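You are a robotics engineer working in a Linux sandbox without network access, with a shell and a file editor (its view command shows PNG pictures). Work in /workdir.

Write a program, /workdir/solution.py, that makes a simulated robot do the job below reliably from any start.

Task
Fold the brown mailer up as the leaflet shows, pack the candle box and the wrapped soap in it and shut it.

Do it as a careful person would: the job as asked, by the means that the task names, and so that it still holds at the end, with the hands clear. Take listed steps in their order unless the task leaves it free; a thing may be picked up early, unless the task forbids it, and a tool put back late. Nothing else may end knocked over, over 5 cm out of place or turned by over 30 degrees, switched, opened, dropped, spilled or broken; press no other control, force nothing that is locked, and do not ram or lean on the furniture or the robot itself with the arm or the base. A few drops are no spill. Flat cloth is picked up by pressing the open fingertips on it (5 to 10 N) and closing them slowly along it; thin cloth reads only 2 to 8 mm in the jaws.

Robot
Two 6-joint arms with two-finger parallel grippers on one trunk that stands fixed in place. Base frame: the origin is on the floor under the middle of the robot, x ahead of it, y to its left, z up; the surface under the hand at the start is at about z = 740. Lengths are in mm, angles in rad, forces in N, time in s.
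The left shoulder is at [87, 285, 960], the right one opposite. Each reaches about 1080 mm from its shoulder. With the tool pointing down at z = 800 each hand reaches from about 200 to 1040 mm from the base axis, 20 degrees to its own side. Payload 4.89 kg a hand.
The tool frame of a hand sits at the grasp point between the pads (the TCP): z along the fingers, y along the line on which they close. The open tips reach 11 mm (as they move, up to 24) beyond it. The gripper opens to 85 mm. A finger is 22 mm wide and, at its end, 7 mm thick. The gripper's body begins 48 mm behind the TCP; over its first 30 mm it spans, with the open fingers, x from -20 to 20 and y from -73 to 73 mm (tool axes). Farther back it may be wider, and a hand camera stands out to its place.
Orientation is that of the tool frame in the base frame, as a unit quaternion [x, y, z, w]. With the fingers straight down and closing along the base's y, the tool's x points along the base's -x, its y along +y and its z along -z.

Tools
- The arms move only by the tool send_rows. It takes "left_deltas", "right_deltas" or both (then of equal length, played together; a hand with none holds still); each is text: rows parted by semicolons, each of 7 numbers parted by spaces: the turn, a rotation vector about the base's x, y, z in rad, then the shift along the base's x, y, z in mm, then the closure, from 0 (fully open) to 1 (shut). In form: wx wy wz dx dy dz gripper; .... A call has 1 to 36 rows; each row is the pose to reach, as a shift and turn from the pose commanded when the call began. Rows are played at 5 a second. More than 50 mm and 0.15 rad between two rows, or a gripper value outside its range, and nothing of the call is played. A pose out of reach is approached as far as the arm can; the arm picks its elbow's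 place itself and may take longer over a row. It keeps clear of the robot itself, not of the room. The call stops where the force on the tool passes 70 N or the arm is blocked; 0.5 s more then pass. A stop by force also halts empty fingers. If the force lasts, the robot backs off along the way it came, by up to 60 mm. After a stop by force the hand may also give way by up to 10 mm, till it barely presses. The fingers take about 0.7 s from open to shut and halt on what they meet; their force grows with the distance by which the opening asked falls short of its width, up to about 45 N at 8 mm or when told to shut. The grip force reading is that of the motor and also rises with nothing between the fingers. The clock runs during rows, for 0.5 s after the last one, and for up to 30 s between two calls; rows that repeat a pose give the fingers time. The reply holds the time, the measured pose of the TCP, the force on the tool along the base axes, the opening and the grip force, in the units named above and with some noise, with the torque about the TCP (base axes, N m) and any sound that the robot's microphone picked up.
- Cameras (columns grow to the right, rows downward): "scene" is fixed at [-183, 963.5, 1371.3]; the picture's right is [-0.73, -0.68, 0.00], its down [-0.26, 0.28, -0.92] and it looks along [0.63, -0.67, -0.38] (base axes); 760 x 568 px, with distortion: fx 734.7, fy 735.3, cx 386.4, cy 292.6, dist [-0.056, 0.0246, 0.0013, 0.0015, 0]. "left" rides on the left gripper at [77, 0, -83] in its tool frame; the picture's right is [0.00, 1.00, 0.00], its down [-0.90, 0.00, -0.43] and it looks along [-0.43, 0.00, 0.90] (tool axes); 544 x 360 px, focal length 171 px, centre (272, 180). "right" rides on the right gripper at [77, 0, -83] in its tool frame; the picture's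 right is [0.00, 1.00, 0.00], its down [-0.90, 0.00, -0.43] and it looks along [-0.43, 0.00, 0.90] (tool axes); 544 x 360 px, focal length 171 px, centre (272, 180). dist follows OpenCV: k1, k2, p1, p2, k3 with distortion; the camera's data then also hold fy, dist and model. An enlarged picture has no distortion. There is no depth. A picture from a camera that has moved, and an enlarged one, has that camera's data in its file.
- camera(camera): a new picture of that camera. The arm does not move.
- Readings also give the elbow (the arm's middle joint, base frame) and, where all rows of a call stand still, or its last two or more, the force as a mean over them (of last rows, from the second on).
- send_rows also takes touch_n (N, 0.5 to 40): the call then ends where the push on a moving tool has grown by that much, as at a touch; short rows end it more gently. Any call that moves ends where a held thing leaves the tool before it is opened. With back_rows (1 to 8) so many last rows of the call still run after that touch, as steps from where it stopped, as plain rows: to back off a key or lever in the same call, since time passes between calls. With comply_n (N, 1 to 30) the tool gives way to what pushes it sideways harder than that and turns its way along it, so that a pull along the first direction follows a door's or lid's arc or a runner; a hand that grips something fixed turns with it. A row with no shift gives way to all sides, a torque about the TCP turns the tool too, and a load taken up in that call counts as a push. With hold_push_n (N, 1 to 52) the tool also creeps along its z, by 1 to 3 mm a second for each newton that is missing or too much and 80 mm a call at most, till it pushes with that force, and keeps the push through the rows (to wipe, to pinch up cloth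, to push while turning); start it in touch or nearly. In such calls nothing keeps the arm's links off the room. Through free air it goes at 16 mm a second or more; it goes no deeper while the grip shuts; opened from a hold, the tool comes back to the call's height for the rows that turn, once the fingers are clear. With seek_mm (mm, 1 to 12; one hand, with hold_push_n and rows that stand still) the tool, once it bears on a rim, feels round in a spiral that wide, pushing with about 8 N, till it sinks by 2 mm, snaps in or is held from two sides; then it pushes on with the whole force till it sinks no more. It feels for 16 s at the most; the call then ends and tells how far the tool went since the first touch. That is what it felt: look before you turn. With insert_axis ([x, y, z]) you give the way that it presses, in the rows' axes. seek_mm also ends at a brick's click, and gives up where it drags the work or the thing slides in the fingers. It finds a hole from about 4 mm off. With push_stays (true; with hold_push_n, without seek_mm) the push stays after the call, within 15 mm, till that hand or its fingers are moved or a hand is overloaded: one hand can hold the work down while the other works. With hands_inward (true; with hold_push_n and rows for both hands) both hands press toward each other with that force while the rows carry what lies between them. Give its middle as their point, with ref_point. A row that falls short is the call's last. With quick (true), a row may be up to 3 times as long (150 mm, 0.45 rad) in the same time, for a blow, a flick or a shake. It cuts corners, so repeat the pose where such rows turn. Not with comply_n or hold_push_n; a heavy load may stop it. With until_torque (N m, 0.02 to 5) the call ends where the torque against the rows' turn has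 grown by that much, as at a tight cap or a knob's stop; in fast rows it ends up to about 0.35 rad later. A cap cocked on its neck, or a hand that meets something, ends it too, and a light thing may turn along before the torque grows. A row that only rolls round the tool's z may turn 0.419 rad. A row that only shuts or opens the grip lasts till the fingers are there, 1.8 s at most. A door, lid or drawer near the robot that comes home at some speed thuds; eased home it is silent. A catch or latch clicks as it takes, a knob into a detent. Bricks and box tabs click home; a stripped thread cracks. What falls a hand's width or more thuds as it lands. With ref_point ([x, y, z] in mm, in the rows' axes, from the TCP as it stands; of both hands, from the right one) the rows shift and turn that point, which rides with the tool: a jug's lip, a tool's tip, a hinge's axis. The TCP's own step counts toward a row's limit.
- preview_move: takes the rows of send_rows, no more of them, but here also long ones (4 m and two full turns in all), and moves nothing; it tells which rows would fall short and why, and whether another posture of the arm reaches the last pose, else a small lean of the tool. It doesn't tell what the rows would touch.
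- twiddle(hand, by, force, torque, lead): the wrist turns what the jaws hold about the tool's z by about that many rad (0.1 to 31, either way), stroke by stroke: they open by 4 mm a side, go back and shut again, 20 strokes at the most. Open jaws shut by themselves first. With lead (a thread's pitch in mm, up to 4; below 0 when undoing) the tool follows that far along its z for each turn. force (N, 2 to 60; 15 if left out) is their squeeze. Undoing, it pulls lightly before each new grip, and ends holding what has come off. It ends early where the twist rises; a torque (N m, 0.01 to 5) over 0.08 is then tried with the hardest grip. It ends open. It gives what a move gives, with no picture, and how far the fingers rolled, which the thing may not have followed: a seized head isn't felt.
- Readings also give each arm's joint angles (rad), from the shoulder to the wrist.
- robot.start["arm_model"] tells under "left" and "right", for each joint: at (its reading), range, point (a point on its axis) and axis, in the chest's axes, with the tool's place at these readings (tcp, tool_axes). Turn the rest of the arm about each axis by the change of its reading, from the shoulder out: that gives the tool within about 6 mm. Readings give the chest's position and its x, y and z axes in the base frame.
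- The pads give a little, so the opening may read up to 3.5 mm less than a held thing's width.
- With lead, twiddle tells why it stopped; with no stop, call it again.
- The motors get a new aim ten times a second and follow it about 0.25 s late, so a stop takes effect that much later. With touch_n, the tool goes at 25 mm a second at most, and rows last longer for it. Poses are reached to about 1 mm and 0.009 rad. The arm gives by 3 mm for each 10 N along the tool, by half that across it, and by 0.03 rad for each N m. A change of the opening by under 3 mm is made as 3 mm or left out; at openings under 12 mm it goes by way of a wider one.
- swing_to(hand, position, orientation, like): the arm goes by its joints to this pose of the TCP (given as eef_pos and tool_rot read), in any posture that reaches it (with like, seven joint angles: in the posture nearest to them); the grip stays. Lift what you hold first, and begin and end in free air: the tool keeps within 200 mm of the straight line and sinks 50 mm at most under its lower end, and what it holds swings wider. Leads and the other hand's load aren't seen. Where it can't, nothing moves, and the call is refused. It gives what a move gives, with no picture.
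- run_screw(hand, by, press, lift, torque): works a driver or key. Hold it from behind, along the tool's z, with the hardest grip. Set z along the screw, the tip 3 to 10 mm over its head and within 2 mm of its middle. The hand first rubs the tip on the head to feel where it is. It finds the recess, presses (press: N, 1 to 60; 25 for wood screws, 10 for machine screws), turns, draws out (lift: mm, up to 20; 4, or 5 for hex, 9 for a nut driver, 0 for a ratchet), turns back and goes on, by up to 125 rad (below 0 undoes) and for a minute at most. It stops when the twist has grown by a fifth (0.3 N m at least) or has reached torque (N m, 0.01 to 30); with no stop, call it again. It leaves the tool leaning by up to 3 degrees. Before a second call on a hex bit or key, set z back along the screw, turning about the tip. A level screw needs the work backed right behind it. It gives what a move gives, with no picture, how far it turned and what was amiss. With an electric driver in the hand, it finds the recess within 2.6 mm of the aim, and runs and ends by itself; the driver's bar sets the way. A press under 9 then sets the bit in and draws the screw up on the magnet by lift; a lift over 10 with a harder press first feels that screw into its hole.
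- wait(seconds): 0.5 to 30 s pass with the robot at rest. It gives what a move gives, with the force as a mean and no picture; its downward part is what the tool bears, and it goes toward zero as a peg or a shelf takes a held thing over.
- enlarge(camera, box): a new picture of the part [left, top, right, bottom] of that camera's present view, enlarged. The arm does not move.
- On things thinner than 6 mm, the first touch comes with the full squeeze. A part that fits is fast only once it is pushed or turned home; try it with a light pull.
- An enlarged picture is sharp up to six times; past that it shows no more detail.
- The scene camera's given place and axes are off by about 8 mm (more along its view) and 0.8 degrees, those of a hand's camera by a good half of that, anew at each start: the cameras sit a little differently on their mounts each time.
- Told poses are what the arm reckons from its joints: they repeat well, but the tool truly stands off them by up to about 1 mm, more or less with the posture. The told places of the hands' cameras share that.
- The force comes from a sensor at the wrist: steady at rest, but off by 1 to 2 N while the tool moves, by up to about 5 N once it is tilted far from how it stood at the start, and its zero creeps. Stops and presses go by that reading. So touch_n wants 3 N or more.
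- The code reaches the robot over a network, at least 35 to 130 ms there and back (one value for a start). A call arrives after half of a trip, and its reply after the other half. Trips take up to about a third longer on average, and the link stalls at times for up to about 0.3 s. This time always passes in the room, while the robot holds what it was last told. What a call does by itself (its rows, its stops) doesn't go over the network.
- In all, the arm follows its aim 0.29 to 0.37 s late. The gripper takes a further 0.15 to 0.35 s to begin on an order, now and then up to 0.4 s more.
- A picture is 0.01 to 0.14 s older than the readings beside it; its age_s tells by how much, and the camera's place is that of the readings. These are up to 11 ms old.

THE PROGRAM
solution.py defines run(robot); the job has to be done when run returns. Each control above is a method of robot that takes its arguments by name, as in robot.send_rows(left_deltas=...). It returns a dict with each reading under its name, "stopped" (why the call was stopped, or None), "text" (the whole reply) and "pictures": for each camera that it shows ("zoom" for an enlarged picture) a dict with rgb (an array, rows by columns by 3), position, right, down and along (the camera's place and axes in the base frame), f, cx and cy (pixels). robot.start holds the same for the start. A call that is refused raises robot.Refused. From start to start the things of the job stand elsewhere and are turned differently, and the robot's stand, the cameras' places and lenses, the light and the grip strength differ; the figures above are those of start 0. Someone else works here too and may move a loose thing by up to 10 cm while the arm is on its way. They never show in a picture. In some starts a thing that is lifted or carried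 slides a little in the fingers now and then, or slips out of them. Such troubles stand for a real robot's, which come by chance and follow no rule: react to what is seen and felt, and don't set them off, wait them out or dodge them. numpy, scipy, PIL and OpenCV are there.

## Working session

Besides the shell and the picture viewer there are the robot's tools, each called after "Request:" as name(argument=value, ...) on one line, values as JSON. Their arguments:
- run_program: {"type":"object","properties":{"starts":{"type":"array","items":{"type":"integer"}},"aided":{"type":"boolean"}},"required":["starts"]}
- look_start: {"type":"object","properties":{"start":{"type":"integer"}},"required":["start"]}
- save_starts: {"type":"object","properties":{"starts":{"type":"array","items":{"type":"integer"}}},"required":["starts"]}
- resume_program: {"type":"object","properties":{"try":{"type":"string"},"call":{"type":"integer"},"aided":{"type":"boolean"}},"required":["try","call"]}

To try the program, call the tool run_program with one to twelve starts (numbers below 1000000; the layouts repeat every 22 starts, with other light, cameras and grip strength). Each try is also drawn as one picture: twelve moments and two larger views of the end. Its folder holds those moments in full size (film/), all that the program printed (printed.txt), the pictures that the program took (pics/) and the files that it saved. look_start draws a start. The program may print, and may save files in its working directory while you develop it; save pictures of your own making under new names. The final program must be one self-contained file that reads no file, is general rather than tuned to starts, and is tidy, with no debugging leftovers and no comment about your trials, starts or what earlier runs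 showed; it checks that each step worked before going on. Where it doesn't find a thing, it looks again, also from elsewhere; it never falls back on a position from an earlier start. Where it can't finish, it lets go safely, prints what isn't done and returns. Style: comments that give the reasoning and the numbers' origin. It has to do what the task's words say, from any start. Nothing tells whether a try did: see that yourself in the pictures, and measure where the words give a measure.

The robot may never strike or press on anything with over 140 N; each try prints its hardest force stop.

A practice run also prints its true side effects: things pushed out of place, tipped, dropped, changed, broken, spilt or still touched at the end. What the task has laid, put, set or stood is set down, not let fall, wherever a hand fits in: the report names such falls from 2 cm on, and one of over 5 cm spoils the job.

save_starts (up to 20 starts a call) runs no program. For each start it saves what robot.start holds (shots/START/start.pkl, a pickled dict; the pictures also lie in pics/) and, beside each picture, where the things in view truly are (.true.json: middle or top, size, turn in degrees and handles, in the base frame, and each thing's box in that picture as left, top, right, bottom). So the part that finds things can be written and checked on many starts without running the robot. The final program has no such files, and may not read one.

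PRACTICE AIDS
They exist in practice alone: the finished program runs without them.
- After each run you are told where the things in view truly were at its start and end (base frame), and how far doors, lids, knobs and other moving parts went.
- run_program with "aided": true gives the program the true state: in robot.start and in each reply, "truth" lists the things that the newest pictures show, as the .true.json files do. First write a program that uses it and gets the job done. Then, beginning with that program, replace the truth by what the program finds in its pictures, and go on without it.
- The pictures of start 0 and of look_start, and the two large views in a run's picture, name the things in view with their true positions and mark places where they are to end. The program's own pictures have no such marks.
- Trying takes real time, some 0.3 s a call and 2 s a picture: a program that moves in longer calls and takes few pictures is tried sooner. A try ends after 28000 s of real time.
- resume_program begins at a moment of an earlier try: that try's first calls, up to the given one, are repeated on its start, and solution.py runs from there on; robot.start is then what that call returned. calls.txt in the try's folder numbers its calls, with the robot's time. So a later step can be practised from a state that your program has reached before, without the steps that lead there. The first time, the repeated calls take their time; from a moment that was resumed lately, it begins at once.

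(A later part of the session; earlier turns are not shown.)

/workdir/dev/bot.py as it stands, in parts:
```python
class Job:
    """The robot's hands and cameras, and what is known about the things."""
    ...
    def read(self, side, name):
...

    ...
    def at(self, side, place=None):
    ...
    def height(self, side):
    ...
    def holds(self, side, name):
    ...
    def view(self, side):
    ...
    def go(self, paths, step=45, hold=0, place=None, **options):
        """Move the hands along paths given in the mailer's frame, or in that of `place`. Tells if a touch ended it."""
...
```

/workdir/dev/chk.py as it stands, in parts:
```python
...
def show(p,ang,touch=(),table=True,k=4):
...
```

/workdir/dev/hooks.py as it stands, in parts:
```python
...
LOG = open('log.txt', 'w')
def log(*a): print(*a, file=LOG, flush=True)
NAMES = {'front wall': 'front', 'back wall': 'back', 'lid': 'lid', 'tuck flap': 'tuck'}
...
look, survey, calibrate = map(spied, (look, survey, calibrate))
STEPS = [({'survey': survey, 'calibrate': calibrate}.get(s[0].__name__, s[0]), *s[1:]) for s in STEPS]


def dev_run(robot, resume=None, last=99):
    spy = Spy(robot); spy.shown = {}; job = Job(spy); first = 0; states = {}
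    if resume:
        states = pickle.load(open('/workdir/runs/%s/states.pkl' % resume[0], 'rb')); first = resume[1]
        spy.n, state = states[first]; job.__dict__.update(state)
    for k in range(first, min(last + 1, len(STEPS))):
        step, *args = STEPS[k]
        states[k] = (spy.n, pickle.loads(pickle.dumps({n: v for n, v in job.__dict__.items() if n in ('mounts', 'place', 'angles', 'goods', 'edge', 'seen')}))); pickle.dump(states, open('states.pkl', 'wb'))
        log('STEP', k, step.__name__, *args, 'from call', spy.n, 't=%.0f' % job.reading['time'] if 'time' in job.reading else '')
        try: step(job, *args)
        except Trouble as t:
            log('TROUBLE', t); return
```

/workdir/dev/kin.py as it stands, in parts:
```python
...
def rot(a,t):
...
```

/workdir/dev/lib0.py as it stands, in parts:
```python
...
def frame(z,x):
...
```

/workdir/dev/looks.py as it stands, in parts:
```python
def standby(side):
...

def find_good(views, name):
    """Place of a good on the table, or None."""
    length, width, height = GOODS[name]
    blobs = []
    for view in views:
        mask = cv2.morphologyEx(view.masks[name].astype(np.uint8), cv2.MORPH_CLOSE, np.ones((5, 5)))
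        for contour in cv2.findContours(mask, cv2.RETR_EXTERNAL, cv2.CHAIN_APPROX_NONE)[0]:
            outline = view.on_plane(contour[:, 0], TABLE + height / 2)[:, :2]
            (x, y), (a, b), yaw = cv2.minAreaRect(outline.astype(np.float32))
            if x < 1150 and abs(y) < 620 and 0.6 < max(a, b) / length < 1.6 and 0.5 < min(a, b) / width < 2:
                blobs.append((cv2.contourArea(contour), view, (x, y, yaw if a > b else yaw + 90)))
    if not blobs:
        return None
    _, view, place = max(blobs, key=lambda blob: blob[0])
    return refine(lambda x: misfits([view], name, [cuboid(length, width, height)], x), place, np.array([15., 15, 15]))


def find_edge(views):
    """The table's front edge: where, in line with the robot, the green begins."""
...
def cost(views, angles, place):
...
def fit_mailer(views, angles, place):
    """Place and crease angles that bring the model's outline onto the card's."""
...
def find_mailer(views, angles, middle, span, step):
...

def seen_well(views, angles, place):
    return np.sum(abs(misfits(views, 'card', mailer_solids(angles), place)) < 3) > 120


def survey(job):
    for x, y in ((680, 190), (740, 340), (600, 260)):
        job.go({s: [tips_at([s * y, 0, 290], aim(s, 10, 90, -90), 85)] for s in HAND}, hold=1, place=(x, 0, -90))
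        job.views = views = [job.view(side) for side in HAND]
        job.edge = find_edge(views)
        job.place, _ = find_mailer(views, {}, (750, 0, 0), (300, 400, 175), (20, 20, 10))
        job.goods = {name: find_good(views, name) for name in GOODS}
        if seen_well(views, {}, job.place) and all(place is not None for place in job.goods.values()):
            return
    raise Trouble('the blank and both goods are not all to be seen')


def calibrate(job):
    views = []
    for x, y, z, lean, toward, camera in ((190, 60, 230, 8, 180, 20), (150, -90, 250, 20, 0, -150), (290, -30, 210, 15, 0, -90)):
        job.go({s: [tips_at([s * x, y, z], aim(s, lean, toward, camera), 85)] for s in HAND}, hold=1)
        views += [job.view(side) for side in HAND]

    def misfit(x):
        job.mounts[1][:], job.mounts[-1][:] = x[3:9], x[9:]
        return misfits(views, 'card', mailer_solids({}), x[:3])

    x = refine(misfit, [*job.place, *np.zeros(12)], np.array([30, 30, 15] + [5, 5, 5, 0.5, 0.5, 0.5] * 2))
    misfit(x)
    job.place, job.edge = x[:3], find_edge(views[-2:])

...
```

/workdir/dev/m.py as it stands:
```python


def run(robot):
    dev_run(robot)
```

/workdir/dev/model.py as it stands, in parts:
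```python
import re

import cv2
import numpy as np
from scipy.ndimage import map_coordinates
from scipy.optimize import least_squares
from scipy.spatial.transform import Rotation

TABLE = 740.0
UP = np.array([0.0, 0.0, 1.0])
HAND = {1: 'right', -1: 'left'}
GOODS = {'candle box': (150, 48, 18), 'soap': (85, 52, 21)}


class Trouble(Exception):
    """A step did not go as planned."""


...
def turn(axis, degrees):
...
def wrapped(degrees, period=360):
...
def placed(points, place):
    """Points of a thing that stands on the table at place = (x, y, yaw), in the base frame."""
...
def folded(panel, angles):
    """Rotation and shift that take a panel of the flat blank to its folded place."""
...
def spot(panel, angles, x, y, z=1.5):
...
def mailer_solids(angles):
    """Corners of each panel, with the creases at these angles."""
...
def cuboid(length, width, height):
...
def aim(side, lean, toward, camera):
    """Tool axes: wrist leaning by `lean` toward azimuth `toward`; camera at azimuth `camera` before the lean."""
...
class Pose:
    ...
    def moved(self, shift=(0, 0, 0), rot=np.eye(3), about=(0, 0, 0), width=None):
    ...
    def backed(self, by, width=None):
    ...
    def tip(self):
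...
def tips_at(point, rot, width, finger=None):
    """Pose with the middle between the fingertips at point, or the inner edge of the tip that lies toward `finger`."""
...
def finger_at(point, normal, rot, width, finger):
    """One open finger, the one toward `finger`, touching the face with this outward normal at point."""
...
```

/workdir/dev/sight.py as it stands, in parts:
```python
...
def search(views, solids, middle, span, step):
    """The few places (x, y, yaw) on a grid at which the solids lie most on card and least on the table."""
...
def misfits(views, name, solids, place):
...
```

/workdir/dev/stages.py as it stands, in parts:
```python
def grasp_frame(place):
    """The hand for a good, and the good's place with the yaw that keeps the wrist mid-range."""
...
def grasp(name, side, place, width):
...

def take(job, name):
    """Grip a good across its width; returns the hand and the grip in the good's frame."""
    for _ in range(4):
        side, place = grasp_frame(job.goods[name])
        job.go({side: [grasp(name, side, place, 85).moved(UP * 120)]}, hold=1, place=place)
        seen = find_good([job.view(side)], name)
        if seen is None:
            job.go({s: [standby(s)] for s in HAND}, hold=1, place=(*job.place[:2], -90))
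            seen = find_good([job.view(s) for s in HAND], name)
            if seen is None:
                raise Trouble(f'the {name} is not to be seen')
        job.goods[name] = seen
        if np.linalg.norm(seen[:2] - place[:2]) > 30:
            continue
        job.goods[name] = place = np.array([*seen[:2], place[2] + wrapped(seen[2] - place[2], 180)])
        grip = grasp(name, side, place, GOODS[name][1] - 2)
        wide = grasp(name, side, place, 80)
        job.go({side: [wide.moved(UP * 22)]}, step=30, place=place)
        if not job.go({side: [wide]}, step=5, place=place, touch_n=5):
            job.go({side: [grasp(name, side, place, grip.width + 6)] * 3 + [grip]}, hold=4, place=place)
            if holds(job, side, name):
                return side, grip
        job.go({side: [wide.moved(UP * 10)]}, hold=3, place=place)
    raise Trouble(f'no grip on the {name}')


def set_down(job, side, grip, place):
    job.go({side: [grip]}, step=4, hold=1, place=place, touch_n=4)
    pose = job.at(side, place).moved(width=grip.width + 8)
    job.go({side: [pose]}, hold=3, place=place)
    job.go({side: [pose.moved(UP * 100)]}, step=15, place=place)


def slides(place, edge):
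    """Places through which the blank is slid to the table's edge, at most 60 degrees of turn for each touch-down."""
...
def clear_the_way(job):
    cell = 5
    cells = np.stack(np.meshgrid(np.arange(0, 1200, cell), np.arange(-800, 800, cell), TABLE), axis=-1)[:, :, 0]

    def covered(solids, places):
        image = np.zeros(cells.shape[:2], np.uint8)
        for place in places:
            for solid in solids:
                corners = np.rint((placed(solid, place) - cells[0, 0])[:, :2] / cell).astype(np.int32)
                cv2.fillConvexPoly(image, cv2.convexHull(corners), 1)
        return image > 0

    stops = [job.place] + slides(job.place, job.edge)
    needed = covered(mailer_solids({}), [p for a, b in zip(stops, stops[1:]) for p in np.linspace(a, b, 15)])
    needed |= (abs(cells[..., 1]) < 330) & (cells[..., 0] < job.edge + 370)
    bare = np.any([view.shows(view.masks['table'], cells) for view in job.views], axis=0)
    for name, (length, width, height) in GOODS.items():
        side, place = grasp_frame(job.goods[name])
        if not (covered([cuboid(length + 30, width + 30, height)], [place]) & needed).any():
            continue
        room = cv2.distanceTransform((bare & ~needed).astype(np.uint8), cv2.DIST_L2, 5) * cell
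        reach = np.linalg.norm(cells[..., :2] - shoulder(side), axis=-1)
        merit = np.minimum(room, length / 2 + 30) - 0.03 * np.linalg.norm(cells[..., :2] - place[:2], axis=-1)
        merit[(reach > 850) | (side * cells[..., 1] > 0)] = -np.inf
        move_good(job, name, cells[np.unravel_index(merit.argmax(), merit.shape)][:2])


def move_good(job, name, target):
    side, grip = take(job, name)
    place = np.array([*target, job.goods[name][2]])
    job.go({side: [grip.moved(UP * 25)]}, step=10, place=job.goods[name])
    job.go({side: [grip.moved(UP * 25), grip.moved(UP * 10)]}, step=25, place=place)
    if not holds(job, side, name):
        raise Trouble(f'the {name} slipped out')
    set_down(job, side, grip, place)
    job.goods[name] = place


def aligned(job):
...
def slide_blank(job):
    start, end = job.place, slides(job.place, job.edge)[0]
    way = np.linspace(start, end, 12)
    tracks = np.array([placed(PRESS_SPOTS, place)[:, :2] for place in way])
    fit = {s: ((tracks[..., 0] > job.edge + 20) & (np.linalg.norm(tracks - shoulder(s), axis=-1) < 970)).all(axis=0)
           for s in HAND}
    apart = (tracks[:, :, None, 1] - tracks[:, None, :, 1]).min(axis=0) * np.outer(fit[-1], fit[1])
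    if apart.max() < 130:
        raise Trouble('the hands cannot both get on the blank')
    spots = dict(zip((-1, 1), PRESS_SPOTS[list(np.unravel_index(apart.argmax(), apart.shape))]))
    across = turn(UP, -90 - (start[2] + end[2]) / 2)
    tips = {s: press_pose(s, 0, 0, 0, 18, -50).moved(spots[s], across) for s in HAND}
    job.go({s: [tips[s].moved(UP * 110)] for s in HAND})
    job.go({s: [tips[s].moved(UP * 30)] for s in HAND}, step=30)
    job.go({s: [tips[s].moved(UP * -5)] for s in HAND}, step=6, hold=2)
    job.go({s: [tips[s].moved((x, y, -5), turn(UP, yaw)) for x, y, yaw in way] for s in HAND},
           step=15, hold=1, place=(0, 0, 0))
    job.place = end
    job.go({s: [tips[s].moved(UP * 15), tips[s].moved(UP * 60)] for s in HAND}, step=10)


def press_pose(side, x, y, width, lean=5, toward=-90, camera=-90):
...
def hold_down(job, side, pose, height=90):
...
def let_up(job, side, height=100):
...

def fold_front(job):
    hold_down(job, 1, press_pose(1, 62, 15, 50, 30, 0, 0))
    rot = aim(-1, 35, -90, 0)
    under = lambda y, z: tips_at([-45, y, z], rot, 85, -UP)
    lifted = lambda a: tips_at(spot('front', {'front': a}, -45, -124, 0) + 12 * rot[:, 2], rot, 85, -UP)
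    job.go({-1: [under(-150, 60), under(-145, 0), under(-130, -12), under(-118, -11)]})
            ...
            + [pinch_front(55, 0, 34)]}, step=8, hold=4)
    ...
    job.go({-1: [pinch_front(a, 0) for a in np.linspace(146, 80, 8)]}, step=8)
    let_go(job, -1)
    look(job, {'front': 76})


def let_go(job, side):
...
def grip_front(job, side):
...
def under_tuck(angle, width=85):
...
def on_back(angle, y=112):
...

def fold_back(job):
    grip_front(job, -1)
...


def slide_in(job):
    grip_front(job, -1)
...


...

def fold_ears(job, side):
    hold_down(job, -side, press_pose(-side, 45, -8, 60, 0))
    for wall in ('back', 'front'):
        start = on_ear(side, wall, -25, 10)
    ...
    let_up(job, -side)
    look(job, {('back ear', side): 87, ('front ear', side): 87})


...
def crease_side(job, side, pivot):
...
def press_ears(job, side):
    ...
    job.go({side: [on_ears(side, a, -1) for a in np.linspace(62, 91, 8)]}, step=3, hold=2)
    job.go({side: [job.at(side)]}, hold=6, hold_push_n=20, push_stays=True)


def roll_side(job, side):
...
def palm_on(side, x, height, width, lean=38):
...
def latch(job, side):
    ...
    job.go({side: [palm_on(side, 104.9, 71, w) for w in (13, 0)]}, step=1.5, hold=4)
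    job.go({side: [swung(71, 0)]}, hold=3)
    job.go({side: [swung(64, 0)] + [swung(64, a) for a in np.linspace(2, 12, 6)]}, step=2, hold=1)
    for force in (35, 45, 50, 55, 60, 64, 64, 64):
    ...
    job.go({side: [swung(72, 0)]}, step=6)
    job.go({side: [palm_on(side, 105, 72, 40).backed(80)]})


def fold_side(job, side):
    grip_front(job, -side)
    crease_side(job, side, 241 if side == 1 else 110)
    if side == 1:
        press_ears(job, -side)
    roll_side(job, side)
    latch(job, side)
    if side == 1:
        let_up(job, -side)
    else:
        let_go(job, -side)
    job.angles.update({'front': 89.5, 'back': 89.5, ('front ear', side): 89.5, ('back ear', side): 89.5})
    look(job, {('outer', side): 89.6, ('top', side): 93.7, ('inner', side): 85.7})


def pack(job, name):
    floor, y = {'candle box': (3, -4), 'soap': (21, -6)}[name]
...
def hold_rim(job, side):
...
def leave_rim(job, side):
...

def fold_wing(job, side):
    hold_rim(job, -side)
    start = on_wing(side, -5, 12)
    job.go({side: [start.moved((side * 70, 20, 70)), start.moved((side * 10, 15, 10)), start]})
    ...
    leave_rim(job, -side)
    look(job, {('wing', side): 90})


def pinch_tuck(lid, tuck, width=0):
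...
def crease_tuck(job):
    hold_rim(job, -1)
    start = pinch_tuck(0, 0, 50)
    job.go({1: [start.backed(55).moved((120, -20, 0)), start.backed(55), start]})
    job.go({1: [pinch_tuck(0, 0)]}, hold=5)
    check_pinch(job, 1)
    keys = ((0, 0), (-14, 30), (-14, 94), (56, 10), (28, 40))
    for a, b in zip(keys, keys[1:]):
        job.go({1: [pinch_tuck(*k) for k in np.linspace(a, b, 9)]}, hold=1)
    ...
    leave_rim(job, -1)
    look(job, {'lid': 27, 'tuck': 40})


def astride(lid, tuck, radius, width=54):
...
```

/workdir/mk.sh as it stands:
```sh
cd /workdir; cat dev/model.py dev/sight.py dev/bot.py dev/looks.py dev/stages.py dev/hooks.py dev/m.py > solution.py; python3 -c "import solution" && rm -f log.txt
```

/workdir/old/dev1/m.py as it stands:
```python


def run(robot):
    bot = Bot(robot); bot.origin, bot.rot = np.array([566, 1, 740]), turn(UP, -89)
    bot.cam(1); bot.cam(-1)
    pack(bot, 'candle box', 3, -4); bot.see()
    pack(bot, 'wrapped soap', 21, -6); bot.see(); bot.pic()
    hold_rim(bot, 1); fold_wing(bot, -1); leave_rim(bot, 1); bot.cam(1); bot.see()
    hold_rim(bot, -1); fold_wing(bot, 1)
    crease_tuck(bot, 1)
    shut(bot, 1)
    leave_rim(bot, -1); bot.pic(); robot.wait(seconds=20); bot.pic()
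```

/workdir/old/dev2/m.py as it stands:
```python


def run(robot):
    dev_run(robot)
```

```bash
cd /workdir && python3 - <<'E'
import re
def sub(f,a,b,n=1):
    s=open(f).read(); assert s.count(a)>=1,(f,a); open(f,'w').write(s.replace(a,b) if n==0 else s.replace(a,b,n))
def fn(f,name,new):
    s=open(f).read(); m=re.search(r'^def %s\(.*?(?=^\S|\Z)'%name,s,re.S|re.M)
    m=re.search(r'^def %s\([^\n]*\n(?:(?:[ \t][^\n]*)?\n)*'%name,s,re.M); assert m,name
    open(f,'w').write(s[:m.start()]+(new.strip('\n')+'\n\n\n' if new else '')+s[m.end():])
open('tmp/ed.py','w').write('''import re
def sub(f,a,b,n=1):
    s=open(f).read(); assert s.count(a)>=1,(f,a); open(f,'w').write(s.replace(a,b) if n==0 else s.replace(a,b,n))
def fn(f,name,new):
    s=open(f).read()
    m=re.search(r'^def %s\\([^\\n]*\\n(?:(?:[ \\t][^\\n]*)?\\n)*'%name,s,re.M); assert m,name
    open(f,'w').write(s[:m.start()]+(new.strip('\\n')+'\\n\\n\\n' if new else '')+s[m.end():])
L='dev/looks.py'; S='dev/stages.py'; B='dev/bot.py'; H='dev/hooks.py'; M='dev/model.py'; V='dev/sight.py'
''')
L='dev/looks.py'; S='dev/stages.py'
sub(L,'''def find_good(views, name):
    """Place of a good on the table, or None."""''','''def find_good(views, name, floor=0):
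    """Place of a good that lies this high above the table, or None."""''')
sub(L,"TABLE + height / 2)","TABLE + floor + height / 2)")
sub(L,"[cuboid(length, width, height)], x)","[cuboid(length, width, height) + floor * UP], x)")
fn(L,'seen_well','''
def seen_well(views, angles, place):
    gaps = abs(misfits(views, 'card', mailer_solids(angles), place))
    return np.sum(gaps < 3) > max(120, 0.6 * np.sum(gaps < 25))


def overviews(job):
    """Pairs of pictures of the whole table, from ever other places."""
    for x, y in ((680, 190), (740, 340), (600, 260)):
        job.go({s: [tips_at([s * y, 0, 290], aim(s, 10, 90, -90), 85)] for s in HAND}, hold=1, place=(x, 0, -90))
        job.views = [job.view(side) for side in HAND]
        yield job.views


def seek_good(job, name):
    for views in overviews(job):
        place = find_good(views, name)
        if place is not None:
            return place
    raise Trouble(f'the {name} is not to be seen')


def seek_mailer(job):
    for views in overviews(job):
        place, angles = find_mailer(views, job.angles, (750, 0, 0), (300, 400, 175), (20, 20, 10))
        if seen_well(views, angles, place):
            return place
    raise Trouble('the mailer is not to be seen')
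''')
fn(L,'survey','''
def survey(job):
    job.place = seek_mailer(job)
    job.edge = find_edge(job.views)
    for name in GOODS:
        place = find_good(job.views, name)
        job.goods[name] = seek_good(job, name) if place is None else place
''')
fn(L,'look','''
def look(job, expected):
    """Find the mailer anew, and measure the creases that were just worked."""
    job.angles.update(expected)
    for _ in range(2):
        job.go({side: [standby(side)] for side in HAND}, hold=1, place=(*job.place[:2], -90))
        job.views = views = [job.view(side) for side in HAND]
        place, angles = find_mailer(views, job.angles, job.place, (120, 120, 42), (12, 12, 6))
        for hinge, wanted in expected.items():
            angles[hinge] = min(range(-40, 121, 5), key=lambda a: cost(views, {**angles, hinge: a}, place) + ((a - wanted) / 8) ** 2)
        place, job.angles = fit_mailer(views, angles, place)
        if seen_well(views, job.angles, place):
            job.place = place
            return
        job.place = seek_mailer(job)
''')
fn(S,'holds','')
fn(S,'take','''
def take(job, name):
    """Grip a good across its width; returns the hand and the grip in the good's frame."""
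    for _ in range(4):
        side, place = grasp_frame(job.goods[name])
        job.go({side: [grasp(name, side, place, 85).moved(UP * 120)]}, hold=1, place=place)
        seen = find_good([job.view(side)], name)
        job.goods[name] = seek_good(job, name) if seen is None else seen
        if seen is None or np.linalg.norm(seen[:2] - place[:2]) > 30:
            continue
        job.goods[name] = place = np.array([*seen[:2], place[2] + wrapped(seen[2] - place[2], 180)])
        grip = grasp(name, side, place, GOODS[name][1] - 2)
        wide = grasp(name, side, place, 80)
        job.go({side: [wide.moved(UP * 22)]}, step=30, place=place)
        if not job.go({side: [wide]}, step=5, place=place, touch_n=5):
            job.go({side: [grasp(name, side, place, grip.width + 6)] * 3 + [grip]}, hold=4, place=place)
            if job.holds(side, name):
                job.load = side, name, grip
                return side, grip
        job.go({side: [wide.moved(UP * 10)]}, hold=3, place=place)
    raise Trouble(f'no grip on the {name}')
''')
fn(S,'set_down','''
def set_down(job, side, grip, place):
    job.load = None
    job.go({side: [grip]}, step=4, hold=1, place=place, touch_n=4)
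    pose = job.at(side, place).moved(width=grip.width + 8)
    job.go({side: [pose]}, hold=3, place=place)
    job.go({side: [pose.moved(UP * 100)]}, step=15, place=place)
''')
sub(S,"needed |= (abs(cells[..., 1]) < 330) & (cells[..., 0] < job.edge + 370)","needed |= abs(cells[..., 1]) < 330")
sub(S,"""    if not holds(job, side, name):
        raise Trouble(f'the {name} slipped out')
""","")
sub(S,"""    if apart.max() < 130:
        raise Trouble('the hands cannot both get on the blank')
""","""    if apart.max() < 130:
        raise Trouble('the hands cannot both get on the blank')
""")
sub(S,"""def fold_front(job):
""","""def fold_front(job):
    align(job)
""")
sub(S,"""    let_go(job, -1)
    look(job, {'front': 76})
""","""    let_go(job, -1)
""")
fn(S,'fold_back','''
def raise_lid(job):
    grip_front(job, -1)
    grip = job.at(-1)
    start = under_tuck(6.8)
    job.go({-1: [grip.moved(rot=turn((0, -1, 0), 10), about=(-241, 0, 0))],
            1: [start.moved((70, 15, 100)), start.moved((55, 15, 0))]}, step=30)
    job.go({1: [start.moved((25, 0, 0)), start]}, step=15)
    job.go({-1: [grip]}, step=8)
    let_go(job, -1)
    hold_down(job, -1, press_pose(-1, 50, -18, 70, 0))
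    job.go({1: [under_tuck(a) for a in np.linspace(8, 98, 12)]}, step=20, hold=1)
    job.go({1: [under_tuck(a) for a in np.linspace(98, 42, 6)]}, step=20)
    let_up(job, -1)


def fold_back(job):
    angle = job.angles.get('back', 0)
    if angle < 25:
        raise_lid(job)
        angle = 42
    else:
        job.go({1: [under_tuck(angle).moved((80, 0, 0)), under_tuck(angle)]}, step=30)
    hold_down(job, -1, press_pose(-1, 205, 0, 85, 25, 0, 0))
    job.go({1: [under_tuck(a) for a in np.linspace(angle, 105, 8)] + [under_tuck(108, 0)]}, step=20, hold=1)
    job.go({1: [on_back(112, 267)]}, step=20)
    job.go({1: [on_back(a, y) for a, y in np.linspace((112, 267), (122, 112), 4)]}, step=12, hold=1)
    job.go({1: [on_back(a) for a in np.linspace(122, 158, 7)]}, step=5, hold=3)
    job.go({1: [on_back(a) for a in np.linspace(158, 115, 5)]
            + [on_back(115).moved((40, 70, 10)), on_back(115).moved((190, 70, 100))]}, step=20)
    let_up(job, -1)
    job.angles.update({'lid': 0, **{('back ear', s): -6 for s in HAND}, **{('front ear', s): -4 for s in HAND}})
''')
fn(S,'slide_in','''
def centre(job):
    wanted = np.array([min(job.edge + 170, 680), 0, -90])
    if np.linalg.norm(job.place[:2] - wanted[:2]) < 25 and abs(wrapped(job.place[2] - wanted[2])) < 8:
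        return
    grip_front(job, -1)
    grip = job.at(-1)
    job.place = wanted
    job.go({-1: [grip]}, step=15, hold=1)
    let_go(job, -1)
    look(job, {})
''')
sub(S,"""def fold_ears(job, side):
""","""def fold_ears(job, side):
    centre(job)
""")
sub(S,"""    look(job, {('back ear', side): 87, ('front ear', side): 87})
""","")
sub(S,"hold=6, hold_push_n=20, push_stays=True)","hold=6, hold_push_n=10, push_stays=True)")
sub(S,"""    job.go({side: [swung(71, 0)]}, hold=3)
""","""    if not 6 < job.read(side, 'grip_width') < 16:
        raise Trouble('the double wall is not between the fingers')
    job.go({side: [swung(71, 0)]}, hold=3)
""")
sub(S,"""    job.go({side: [palm_on(side, 105, 72, 40).backed(80)]})
""","""    job.go({side: [palm_on(side, 105, 72, 40).backed(80)]})
    if not job.clicked:
        raise Trouble('the tabs have not clicked home')
""")
fn(S,'fold_side','''
def fold_side(job, side):
    centre(job)
    grip_front(job, -side)
    if job.angles.get(('outer', side), 0) < 25:
        crease_side(job, side, 241 if side == 1 else 110)
    if side == 1:
        press_ears(job, -side)
    roll_side(job, side)
    latch(job, side)
    if side == 1:
        let_up(job, -side)
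    else:
        let_go(job, -side)
    job.angles.update({'front': 89.5, 'back': 89.5, ('front ear', side): 89.5, ('back ear', side): 89.5})
''')
fn(S,'pack','''
STACK = {'candle box': (3, -4), 'soap': (21, -6)}


def lies_inside(job, side, name):
    place = find_good([job.view(side)], name, STACK[name][0])
    if place is None:
        return False
    corners = (placed(cuboid(*GOODS[name]), place) - [*job.place[:2], 0]) @ turn(UP, job.place[2])
    return (abs(corners[:, :2]) < (108, 68)).all()


def pack(job, name):
    floor, y = STACK[name]
    centre(job)
    side, grip = take(job, name)
    job.go({side: [grip.moved(UP * 40)]}, step=15, place=job.goods[name])
    job.go({side: [grip.moved((side * x, y, z)) for x, z in ((270, 40), (200, 80), (0, 80), (0, floor + 15))]}, step=20)
    set_down(job, side, grip.moved((0, y, floor + 3)), job.place)
    inside = lies_inside(job, side, name)
    job.go({side: [job.at(side).moved((side * 190, -10, 20))]})
    if not inside:
        raise Trouble(f'the {name} does not lie in the mailer')
''')
sub(S,"""def fold_wing(job, side):
""","""def fold_wing(job, side):
    centre(job)
""")
sub(S,"""    look(job, {('wing', side): 90})
""","")
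sub(S,"""    look(job, {'lid': 27, 'tuck': 40})
""","")
sub(S,"""    start = pinch_tuck(0, 0, 50)
""","""    keys = ((job.angles['lid'], job.angles.get('tuck', 0)), (-14, 30), (-14, 94), (56, 10), (28, 40))
    start = pinch_tuck(*keys[0], 50)
""")
sub(S,"[pinch_tuck(0, 0)]}, hold=5)","[pinch_tuck(*keys[0])]}, hold=5)")
sub(S,"""    keys = ((0, 0), (-14, 30), (-14, 94), (56, 10), (28, 40))
""","")
s=open(S).read(); s=s[:s.index('SHUT = ')]+'''def on_lid(angle, radius):
    return finger_at(spot('lid', {'back': 90, 'lid': angle}, 15, 124.3 + radius, 0), -folded('lid', {'back': 90, 'lid': angle})[0][:, 2],
                     aim(1, 0, 0, 0), 54, [0, 1, 0])


def shut(job):
    hold_rim(job, -1)
    lid, tuck = job.angles['lid'], job.angles['tuck']
    if lid < 58:
        keys = np.linspace((lid + 2, tuck + 4, 40), (lid + 10, 122, 33), 6)
        start = astride(*keys[0])
        job.go({1: [start.moved((120, -20, 70)), start.moved(UP * 50), start.moved(UP * 15)]})
        job.go({1: [astride(*k) for k in keys]}, step=6, hold=1)
        job.go({1: [astride(*k) for k in np.linspace(keys[-1], (62, 122, 32), 4)]}, step=6, hold=1)
        job.go({1: [astride(*k) for k in ((67, 117, 31), (72, 111, 27), (76, 106, 22))]}, step=5, hold=1)
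    else:
        job.go({1: [on_lid(lid, 85).moved(UP * 80)]})
    job.go({1: [on_lid(77, 85), on_lid(84, 103)]}, step=5)
    job.go({1: [on_lid(91, 103)]}, step=2, hold=3)
    job.go({1: [on_lid(91, 103).moved(UP * 70)]}, step=10)
    leave_rim(job, -1)


def align(job):
    for _ in range(6):
        clear_the_way(job)
        if aligned(job):
            return
        slide_blank(job)
        look(job, {})
    raise Trouble('the blank does not come to the edge')


def retreat(job):
    if job.load:
        side, name, grip = job.load
        job.go({side: [job.at(side).moved(UP * max(0, 100 - job.height(side)))]}, step=20)
        job.go({side: [grip.moved(UP * 90), grip.moved(UP * 10)]}, step=20, place=job.goods[name])
        set_down(job, side, grip, job.goods[name])
    for side in HAND:
        if job.height(side) < 205:
            pose = job.at(side).moved(width=max(job.told[side].width, 40))
            try:
                job.go({side: [pose]}, hold=3)
                job.go({side: [pose.backed(70), pose.backed(70).moved(UP * 60)]}, step=15)
            except Trouble:
                pass


class Step(NamedTuple):
    words: str
    action: Callable
    creases: dict = {}
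    by_feel: bool = False


def side_creases(side):
    return {('outer', side): 89.6, ('top', side): 93.7, ('inner', side): 85.7}


STEPS = [
    Step('find the things', survey),
    Step('slide the blank to the edge', align),
    Step('calibrate the cameras', calibrate),
    Step('fold the front wall', fold_front, {'front': 76}),
    Step('fold the back wall', fold_back, {'back': 74}),
    *(Step(f'fold the {HAND[s]} ears', partial(fold_ears, side=s), {('back ear', s): 85, ('front ear', s): 85}) for s in HAND),
    *(Step(f'roll and latch the {HAND[s]} wall', partial(fold_side, side=s), side_creases(s), True) for s in HAND),
    *(Step(f'pack the {name}', partial(pack, name=name)) for name in GOODS),
    *(Step(f'fold the {HAND[s]} wing', partial(fold_wing, side=s), {('wing', s): 90}) for s in (-1, 1)),
    Step('crease the tuck flap', crease_tuck, {'lid': 27, 'tuck': 40}),
    Step('shut the lid', shut, {'lid': 90, 'tuck': 90}),
]


def carry_out(job, step):
    for _ in range(4):
        smooth = True
        try:
            step.action(job)
        except Trouble as trouble:
            print(f'Trying to {step.words}: {trouble}.')
            smooth = False
            retreat(job)
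        if step.action not in (survey, align, calibrate) or not smooth:
            look(job, step.creases)
        in_shape = all(job.angles[hinge] > angle - 15 for hinge, angle in step.creases.items())
        if in_shape and (smooth or step.creases and not step.by_feel):
            return
    raise Trouble('four tries have failed')
'''
open(S,'w').write(s)
sub('dev/model.py',"import re\n","import re\nfrom functools import partial\nfrom typing import Callable, NamedTuple\n")
H='dev/hooks.py'
sub(H,"STEPS = [({'survey': survey, 'calibrate': calibrate}.get(s[0].__name__, s[0]), *s[1:]) for s in STEPS]","STEPS[0], STEPS[2] = STEPS[0]._replace(action=survey), STEPS[2]._replace(action=calibrate)\n_print = print\ndef print(*a, **k):\n    _print(*a, **k)\n    if not k: log('TROUBLE', *a)")
sub(H,"def log(*a): print(*a, file=LOG, flush=True)","def log(*a): LOG.write(' '.join(map(str, a)) + '\\n'); LOG.flush()")
sub(H,"        step, *args = STEPS[k]\n","        step = STEPS[k]\n")
sub(H,"log('STEP', k, step.__name__, *args,","log('STEP', k, step.words,")
sub(H,"try: step(job, *args)","try: carry_out(job, step)")
sub(H,"log('TROUBLE', t); return","print('GIVE UP', step.words, t); return")
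sub(H,"def dev_run(robot, resume=None, last=99):","def dev_run(robot, resume=None, last=99, first=None):")
sub(H,"job = Job(spy); first = 0; states = {}","job = Job(spy); states = {}")
sub(H,"'rb')); first = resume[1]\n        spy.n, state = states[first]; job.__dict__.update(state)","'rb')); first = resume[1] if first is None else first\n        spy.n, state = states[resume[1]]; job.__dict__.update(state)")
sub(H,"range(first, min(","range(first or 0, min(")
open('dev/m.py','w').write('''

def run(robot):
    dev_run(robot, resume=('048_start7', 9), first=7)
''')
E
sh mk.sh; python3 - <<'E'
import sys; sys.path.insert(0,'/workdir/dev'); import os; os.chdir('/workdir')
from chk import *
exec(open('dev/looks.py').read()); exec(open('dev/stages.py').read())
box={'front':90,'back':90,**{(n,s):a for s in HAND for n,a in (('front ear',90),('back ear',90),('outer',90),('top',93.7),('inner',86),('wing',90))}}
for k,l,t in (((67,117,31),65,114),((72,111,27),69,110),((76,106,22),73,105)):
    p=astride(*k); print(k,p.tip(),show(p,{**box,'lid':l,'tuck':t},('lid','tuck')))
for k in ((77,85),(84,103),(91,103)):
    p=on_lid(*k); print(k,p.tip(),p.rot[:,0],show(p,{**box,'lid':k[0],'tuck':175-k[0]},('lid',)))
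print(astride(76,106,22).rot)
E
```

```text
(67, 117, 31) [ 15.  -21.6  85. ] tuck(pad)=-1 lid(pad)=-1 tuck=11 lid=13
(72, 111, 27) [ 15.  -26.1  80. ] lid(pad)=-1 tuck(pad)=0 front=9 tuck=14
(76, 106, 22) [ 15.  -29.   76.5] lid(pad)=-1 tuck(pad)=-0 front=6 tuck=16
(77, 85) [ 15.  -48.   84.9] [1. 0. 0.] lid(pad)=-0 tuck=18 front=24 lid=38
(84, 103) [ 15.  -67.8  76.6] [1. 0. 0.] lid(pad)=0 tuck=15 front=23 lid=38
(91, 103) [ 15.  -68.5  64.1] [1. 0. 0.] lid(pad)=-0 tuck=15 front=18 lid=37
[[ 1.   0.   0. ]
 [ 0.  -1.   0.2]
 [ 0.  -0.2 -1. ]]
```

Request:
resume_program(try="048_start7", call=126, aided=true)

```text
start 7: the program ran to its end; ended at 610 s after 137 calls; force stops 0; side effects: none; picture: runs/049_start7/film.png
truly, at the start (base frame, mm): brown mailer middle [655.0, -25.0, 741.0], turned 3.0 degrees; candle box middle [717.0, 411.0, 749.0], turned -152.0 degrees; brown mailer inside top [655.0, -21.0, 743.0], turned 3.0 degrees; wrapped soap middle [703.0, -387.0, 750.0], turned -78.0 degrees; brown mailer left lid wing middle [524.0, 153.0, 741.0], turned to 0.0 degrees (shut 90.0, open 0.0); brown mailer lid middle [644.0, 159.0, 741.0], turned to -0.0 degrees (shut 90.0, open 0.0); brown mailer left back ear middle [518.0, 59.0, 741.0], turned to 0.0 degrees (shut 90.0, open 0.0); brown mailer tuck flap middle [639.0, 247.0, 741.0], turned to -0.0 degrees (shut 90.0, open 0.0); brown mailer back wall middle [650.0, 68.0, 741.0], turned to -0.0 degrees (shut 90.0, open 0.0); brown mailer left outer wall middle [516.0, -33.0, 741.0], turned to -0.0 degrees (shut 90.0, open 0.0); brown mailer left wall top middle [481.0, -35.0, 741.0], turned to -0.0 degrees (shut 90.0, open 0.0); brown mailer left inner wall middle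 [447.0, -37.0, 741.0], turned to -0.0 degrees (shut 90.0, open 0.0); brown mailer right lid wing middle [765.0, 167.0, 741.0], turned to 0.0 degrees (shut 90.0, open 0.0); brown mailer front wall middle [661.0, -117.0, 741.0], turned to 0.0 degrees (shut 90.0, open 0.0); brown mailer left front ear middle [529.0, -124.0, 741.0], turned to -0.0 degrees (shut 90.0, open 0.0); brown mailer right back ear middle [782.0, 75.0, 741.0], turned to 0.0 degrees (shut 90.0, open 0.0)
truly, at the end (base frame, mm): brown mailer left wall top middle [630.0, 104.0, 804.0], turned to 94.0 degrees (shut 90.0, open 0.0); brown mailer right wall top middle [642.0, -106.0, 804.0], turned to 93.4 degrees (shut 90.0, open 0.0); brown mailer left outer wall middle [630.0, 108.0, 773.0], turned to 89.6 degrees (shut 90.0, open 0.0); brown mailer right outer wall middle [642.0, -109.0, 773.0], turned to 89.6 degrees (shut 90.0, open 0.0); brown mailer left lid wing middle [630.0, 96.0, 780.0], turned to 90.7 degrees (shut 90.0, open 0.0); brown mailer right lid wing middle [641.0, -97.0, 780.0], turned to 90.9 degrees (shut 90.0, open 0.0); brown mailer left inner wall middle [630.0, 101.0, 773.0], turned to 85.3 degrees (shut 90.0, open 0.0); brown mailer right inner wall middle [642.0, -102.0, 773.0], turned to 86.0 degrees (shut 90.0, open 0.0); brown mailer lid middle [636.0, -1.0, 803.0], turned to 89.9 degrees (shut 90.0, open 0.0); brown mailer tuck flap middle [577.0, -4.0, 774.0], turned to 89.8 degrees (shut 90.0, open 0.0); brown mailer front wall middle [574.0, -4.0, 773.0], turned to 89.1 degrees (shut 90.0, open 0.0); brown mailer back wall middle [697.0, 3.0, 773.0], turned to 91.2 degrees (shut 90.0, open 0.0); stamp tin lid middle [915.0, -550.0, 778.0], turned -90.0 degrees
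truly, parts that move: brown mailer left lid wing turns from 90 (shut) to 0 (open) degrees: 0 at the start, -1.2 to 171.7 on the way, 90.7 at the end; brown mailer lid turns from 90 (shut) to 0 (open) degrees: -0 at the start, -7.3 to 89.9 on the way, 89.9 at the end; brown mailer left back ear turns from 90 (shut) to 0 (open) degrees: 0 at the start, -17.6 to 160.2 on the way, 89.6 at the end; brown mailer tuck flap turns from 90 (shut) to 0 (open) degrees: -0 at the start, -0.1 to 117.4 on the way, 89.8 at the end; brown mailer back wall turns from 90 (shut) to 0 (open) degrees: -0 at the start, -0 to 145.4 on the way, 91.2 at the end; brown mailer left outer wall turns from 90 (shut) to 0 (open) degrees: -0 at the start, -0 to 90.4 on the way, 89.6 at the end; brown mailer left wall top turns from 90 (shut) to 0 (open) degrees: -0 at the start, -0.3 to 99.1 on the way, 94 at the end; brown mailer left inner wall turns from 90 (shut) to 0 (open) degrees: -0 at the start, -0 to 104.2 on the way, 85.3 at the end
```

```bash
cd /workdir; sed -n '1,/STEP 8/p' runs/049_start7/log.txt | cut -c1-170; sed -n '/STEP 9/,/STEP 10/p;/STEP 14/,$p' runs/049_start7/log.txt | cut -c1-170; grep TROUBLE runs/049_start7/log.txt
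```

```text
STEP 7 roll and latch the right wall from call 126 t=290
  grip_front:2 #127 l[-45 -67 37] F[0 -1 -0] w59 g0 (-0) d[0 -1 0] F=66 Lfe=84 Lbe=86 B=65 Rfe=83 Rbe=84
  grip_front:3 #128 l[-45 -62 39] F[1 -0 2] w3 g42 (-0) d[-2 -1 0] F=90
  grip_front:5 #129 l[-45 -62 39] F[-2 -3 7] w3 g42 (-1) d[-2 -1 0] 
  crease_side:6 #130 l[-48 -62 50] F[0 -1 -1] w3 g42 | r[226 -7 30] F[-1 -2 -1] w85 g0 d[-2 -1 0] F=87 Lo=4
  crease_side:8 #131 r[196 -8 30] F[-1 -2 -1] w85 g0 (-1) d[-2 -1 0] 
  crease_side:9 #132 l[-45 -61 39] F[-0 -1 7] w3 g42 (-1) d[-2 0 0] Rt=2 F=90 Ro=4
  crease_side:10 #133 r[152 -7 115] F[0 -1 -1] w85 g0 (5) d[-2 0 0] Ri=8 Rt=9 Ro=40 Rfe=86
  crease_side:11 #134 r[51 -7 83] F[1 -1 5] w76 g3 (6) d[-3 0 0] Ri=10 Rt=49 Ro=90 Rfe=90 Rbe=98
  crease_side:12 #135 r[161 -8 103] F[-1 -2 -1] w75 g0 (5) d[-2 0 0] Rt=22 Ro=46 Rfe=86 Rbe=84
  press_ears:1 #136 l[-45 -61 40] F[-0 -1 -1] w40 g0 (-1) d[-2 0 0] F=76 Rfe=84
  press_ears:2 #137 l[-109 -1 70] F[0 -1 0] w80 g0 (-1) d[-2 0 0] 
  press_ears:3 #138 l[-110 0 51] F[0 -1 5] w21 g0 (-1) d[-2 0 0] Rfe=88
  press_ears:4 #139 l[-110 1 51] F[-0 -2 10] w21 g0 (-1) d[-2 0 0] 
  roll_side:2 #140 r[210 -8 72] F[-1 -2 -1] w65 g0 (10) d[-2 0 0] F=92 B=89
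  roll_side:4 #141 r[93 -7 50] F[0 -1 3] w47 g0 (10) d[-2 0 0] Rt=68 Ri=45 Ro=90 Rbe=90
  roll_side:4 #142 r[100 -8 19] F[-2 -1 0] w33 g1 (10) d[-2 0 0] Ri=91 Rt=71
  latch:2 #143 r[101 37 21] F[0 -2 2] w33 g2 (9) d[1 8 3] Ri=94 Rt=67 Lfe=79 Lbe=84
  latch:4 #144 r[105 37 19] F[-0 -5 -1] w10 g45 (9) d[1 8 3] Ri=112
  latch:7 #145 r[105 38 19] F[-1 -1 -0] w24 g1 (9) d[1 8 3] Ri=106 Rt=65
  latch:8 #146 r[114 37 19] F[-6 -3 9] w25 g4 (10) d[2 8 2] Ri=111 Rt=69
  latch:11 #147 r[113 37 17] F[-4 -4 30] w25 g2 (9) d[2 8 2] 
      >> heard: click, click
  latch:11 #148 r[113 37 14] F[-3 -6 39] w24 g1 (10) d[2 8 2] Ri=86 Rt=95
  latch:16 #149 r[105 38 20] F[-0 -2 -1] w24 g0 (10) d[2 8 2] 
  latch:17 #150 r[105 -12 84] F[-0 -2 -1] w40 g0 (9) d[2 8 2] 
  let_up:1 #151 l[-109 -0 65] F[-0 -1 -0] w21 g0 (-1) d[2 8 3] Lfe=78
  let_up:2 #152 l[-110 1 171] F[0 -1 -1] w21 g0 (-1) d[2 8 3] 
  look:4 #153 r[291 -29 210] F[-1 -1 -0] w85 g0 | l[-290 -30 210] F[0 -0 -0] w85 g0 d[2 8 3] 
  LOOK look 637.6 0.3 -87.2 err 0.6 0.3 -0.2 F=91/91 L=-1/-2 Rbe=90/90 Lbe=88/84 Rfe=90/90 Lfe=90/78 B=90/90 Ro=91/90 Rt=95/95 Ri=85/86
STEP 8 roll and latch the left wall from call 155 t=366
STEP 9 pack the candle box from call 179 t=425
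  take:4 #180 l[0 0 125] F[-1 -0 -0] w85 g0 (0) d[1 -1 0] 
  take:12 #182 l[0 -0 27] F[-1 -0 0] w80 g0 (0) d[1 -1 0] 
  take:13 #183 l[1 -0 5] F[-1 -0 0] w80 g0 (-0) d[1 -1 0] 
  take:14 #184 l[-1 1 7] F[-1 0 1] w48 g18 (-0) d[1 -1 0] 
      * candle box [717.0, 411.0, 749.0] -> [717.0, 411.0, 789.0] -152.0 tilt 0
  pack:4 #185 l[-0 1 47] F[-1 0 -1] w48 g18 (0) d[1 -1 0] 
      * candle box [717.0, 411.0, 789.0] -> [634.0, 1.0, 767.0] 93.0 tilt 0
  pack:5 #186 l[-0 -4 25] F[0 -1 -0] w48 g18 (0) d[2 -0 -1] 
  set_down:2 #187 l[-0 -4 14] F[0 -1 0] w48 g9 (-0) d[2 -0 -1] 
  set_down:4 #188 l[-0 -4 15] F[0 -2 0] w52 g0 (-0) d[2 -2 0] L=-3
  set_down:5 #189 l[-0 -4 114] F[1 -1 -1] w52 g0 (-0) d[2 -2 0] 
  pack:8 #191 l[-191 -14 134] F[1 -0 0] w52 g0 (0) d[2 -2 0] 
  look:4 #192 r[290 -29 210] F[-0 -1 -0] w85 g0 | l[-290 -30 209] F[1 -0 -1] w83 g0 d[2 -2 0] 
  LOOK look 638.6 -0.1 -87.5 err 1.6 0.9 -0.5 F=89/89 L=-1/-2 Rbe=90/90 Lbe=90/90 Rfe=90/90 Lfe=90/90 B=89/89 Ro=90/90 Rt=95/94 Ri=85/86 Lo=94/90 Lt=85/94 Li=85/85
STEP 10 pack the soap from call 194 t=455
STEP 14 shut the lid from call 247 t=574
  hold_rim:2 #248 l[-115 -18 68] F[-1 -0 -1] w60 g0 (-0) d[1 -2 -0] 
  bear_down:1 #249 l[-113 -17 61] F[-2 -3 33] w62 g10 (-0) d[1 -2 -0] 
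  shut:6 #250 r[14 -9 185] F[1 1 -0] w54 g0 (32) d[1 -2 -0] 
  shut:7 #251 r[14 1 125] F[1 -5 6] w55 g4 (32) d[1 -2 -0] T=114 L=42 B=88
  shut:8 #252 r[14 -18 92] F[2 -4 3] w55 g3 (32) d[1 -2 -0] T=117 L=61 B=89
  shut:9 #253 r[14 -28 79] F[1 3 4] w56 g6 (32) d[1 -2 -0] T=109 L=70
  shut:12 #255 r[16 -68 77] F[0 1 2] w54 g1 (33) d[1 -2 -0] T=96 L=82
  shut:13 #256 r[15 -69 64] F[1 -0 2] w54 g0 (32) d[1 -2 -0] T=90 L=90
  shut:14 #257 r[16 -68 134] F[0 -0 0] w54 g0 (32) d[1 -2 -0] B=91
  leave_rim:1 #259 l[-113 -17 81] F[-0 -0 -1] w59 g0 (0) d[1 -2 -0] 
  leave_rim:2 #260 l[-149 -17 141] F[-0 0 -1] w59 g0 (1) d[1 -2 -0] 
  look:4 #261 r[291 -29 210] F[-0 -0 0] w85 g0 | l[-290 -30 210] F[-0 -0 -0] w85 g0 d[1 -2 -0] 
  LOOK look 637.7 -0.7 -86.6 err 1.7 0.3 0.4 F=89/89 L=90/90 Rbe=90/90 Lbe=90/90 Rfe=90/90 Lfe=90/90 B=93/91 Ro=91/90 Rt=96/93 Ri=85/86 Lo=93/90 Lt=86/94 Li=85/85 Lw=89/9
```

```bash
cd /workdir && sed -n '/STEP 9 /,/STEP 11/p' runs/048_start16/log.txt | grep -E "crease_side:11|press_ears:[34]|roll_side|latch|>>" | cut -c1-150;  sed -n '/STEP 8 /,/STEP 9/p' runs/049_start7/log.txt | grep -E "crease_side:11|press_ears:[34]|roll_side|latch|>>" | cut -c1-150
```

```text
  crease_side:11 #142 r[51 -8 83] F[1 -0 6] w76 g2 (10) d[-2 1 1] Ri=11 Rt=48 Ro=90 Rfe=90 Rbe=98
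  press_ears:3 #146 l[-109 1 51] F[-1 0 5] w18 g0 (2) d[-2 0 -0] Rfe=87
  press_ears:4 #147 l[-109 1 49] F[-1 -1 19] w19 g0 (2) d[-2 0 -0] Rbe=88
  roll_side:2 #148 r[210 -9 73] F[-1 -4 2] w65 g0 (19) d[-2 0 -0] F=92 B=91
  roll_side:4 #149 r[94 -8 51] F[1 -1 5] w49 g1 (19) d[-2 1 -0] Rt=67 Ri=44 Ro=90 Rfe=90 Rbe=90
  roll_side:4 #150 r[100 -9 20] F[-2 0 2] w33 g1 (19) d[-2 1 -0] Ri=92
  latch:2 #151 r[99 36 22] F[2 -4 0] w33 g1 (18) d[-1 2 1] Ri=97 Rt=65
  latch:4 #152 r[104 37 19] F[-1 -4 -1] w9 g51 (19) d[-1 2 1] Ri=114
  latch:5 #153 r[104 36 20] F[1 -4 0] w24 g1 (18) d[-1 2 1] Ri=108
  latch:6 #154 r[111 36 19] F[-6 -5 9] w25 g6 (21) d[-1 2 1] Ri=112 Rt=68
  latch:9 #155 r[111 36 17] F[-3 -6 29] w25 g4 (20) d[-1 2 1] 
  latch:9 #156 r[111 35 16] F[-2 -6 42] w24 g3 (20) d[-1 2 1] Ri=110 Rt=70
  latch:9 #157 r[111 35 16] F[-4 -6 48] w24 g3 (19) d[-1 2 1] 
  latch:9 #158 r[111 35 16] F[-4 -6 54] w24 g3 (19) d[-1 2 1] 
  latch:9 #159 r[111 35 16] F[-3 -6 59] w24 g2 (19) d[-1 2 1] 
      >> heard: click, click
      >> stopped in row 6 (right hand): the force on the tool passed its limit at 86 N (the readings are from after the stop); the commanded pose is n
  latch:9 #160 r[111 34 12] F[2 -5 5] w24 g0 (4) d[0 3 1] Ri=86 Rt=95
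  latch:14 #161 r[106 39 19] F[3 -4 -1] w24 g0 (4) d[0 3 1] 
  latch:15 #162 r[105 -11 83] F[3 -4 -0] w40 g0 (4) d[0 3 1] Lfe=82
  crease_side:11 #175 l[-50 -7 81] F[-3 2 5] w76 g3 (5) d[3 3 -1] Lt=53 Lo=90 Lfe=90 Lbe=90
  roll_side:2 #177 l[-209 -7 71] F[-2 -0 1] w65 g0 (2) d[2 3 -1] 
  roll_side:4 #178 l[-93 -7 48] F[1 -0 2] w48 g1 (4) d[1 3 -1] Lt=99 Li=11 Lo=90 Lfe=90 Lbe=90
  roll_side:4 #179 l[-100 -7 19] F[1 1 2] w34 g1 (7) d[1 3 0] Li=60
  latch:2 #180 l[-100 37 20] F[1 1 3] w34 g1 (2) d[1 3 -1] Li=63 B=89
  latch:4 #181 l[-104 38 21] F[2 0 7] w9 g51 (2) d[1 3 -1] Li=109 Lt=71
  latch:5 #182 l[-105 38 18] F[1 1 2] w24 g0 (3) d[2 3 -1] Li=101 Lt=78
      >> heard: click, click
  latch:6 #183 l[-112 38 17] F[7 1 13] w25 g5 (2) d[1 3 0] Li=96 Lt=84
  latch:9 #184 l[-112 38 15] F[6 -0 28] w25 g4 (1) d[1 3 0] Li=86 Lt=94
  latch:14 #185 l[-104 38 19] F[1 1 2] w24 g0 (4) d[1 3 0] 
  latch:15 #186 l[-105 -12 83] F[0 2 2] w40 g0 (3) d[2 3 -1] 
STEP 8 roll and latch the left wall from call 155 t=366
  crease_side:11 #163 l[-50 -8 83] F[-2 -2 4] w76 g2 (1) d[1 0 -1] Li=10 Lt=52 F=90 Lo=90 Lfe=90 Lbe=90
  roll_side:2 #165 l[-210 -8 73] F[0 -0 -1] w65 g0 (2) d[0 0 0] 
  roll_side:4 #166 l[-94 -8 50] F[-0 -0 2] w48 g1 (1) d[0 0 -1] Lt=96 Li=10 Lo=90 Lfe=90 Lbe=90
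  roll_side:4 #167 l[-100 -7 20] F[2 -0 2] w34 g1 (3) d[0 0 0] Li=58 Lt=99
  latch:2 #168 l[-100 37 22] F[-1 -2 2] w34 g0 (6) d[0 0 0] Li=61
  latch:4 #169 l[-105 38 22] F[-1 -1 2] w10 g46 (3) d[0 0 0] Li=104 Lt=76
      >> heard: click, click
  latch:7 #170 l[-105 37 17] F[-2 -2 1] w24 g0 (4) d[0 0 0] Li=99 Lt=80
  latch:8 #171 l[-113 37 16] F[4 -3 11] w25 g6 (2) d[-1 0 0] Li=96 Lt=84
  latch:11 #172 l[-113 37 15] F[1 -5 31] w25 g4 (2) d[-1 0 0] Li=86 Lt=94
  latch:16 #173 l[-105 37 18] F[-1 -2 -0] w24 g0 (3) d[0 0 0] 
  latch:17 #174 l[-105 -13 83] F[-1 -1 -0] w40 g0 (2) d[0 0 0] 
```

```bash
cd /workdir && python3 - <<'E'
exec(open('tmp/ed.py').read())
sub(S,"""    job.go({side: [job.at(side)]}, hold=6, hold_push_n=10, push_stays=True)
""","""    job.go({side: [job.at(side)]}, hold=6, hold_push_n=12, push_stays=True)
    job.go({side: [job.at(side).moved(UP * 4.5)]}, hold=1)
""")
sub(S,"""    roll_side(job, side)
    latch(job, side)
""","""    roll_side(job, side)
    if side == 1:
        job.go({-side: [job.at(-side)]}, hold=6, hold_push_n=16, push_stays=True)
    latch(job, side)
""")
sub(S,"""    job.angles.update({'front': 89.5, 'back': 89.5, ('front ear', side): 89.5, ('back ear', side): 89.5})""","""    job.angles.update({'front': 89.5, 'back': 89.5, ('front ear', side): 89.5, ('back ear', side): 89.5})""")
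open('dev/m.py','w').write('''

def run(robot):
    dev_run(robot, resume=('048_start7', 9), first=7, last=7)
''')
E
sh mk.sh
```

```text
(no output)
```

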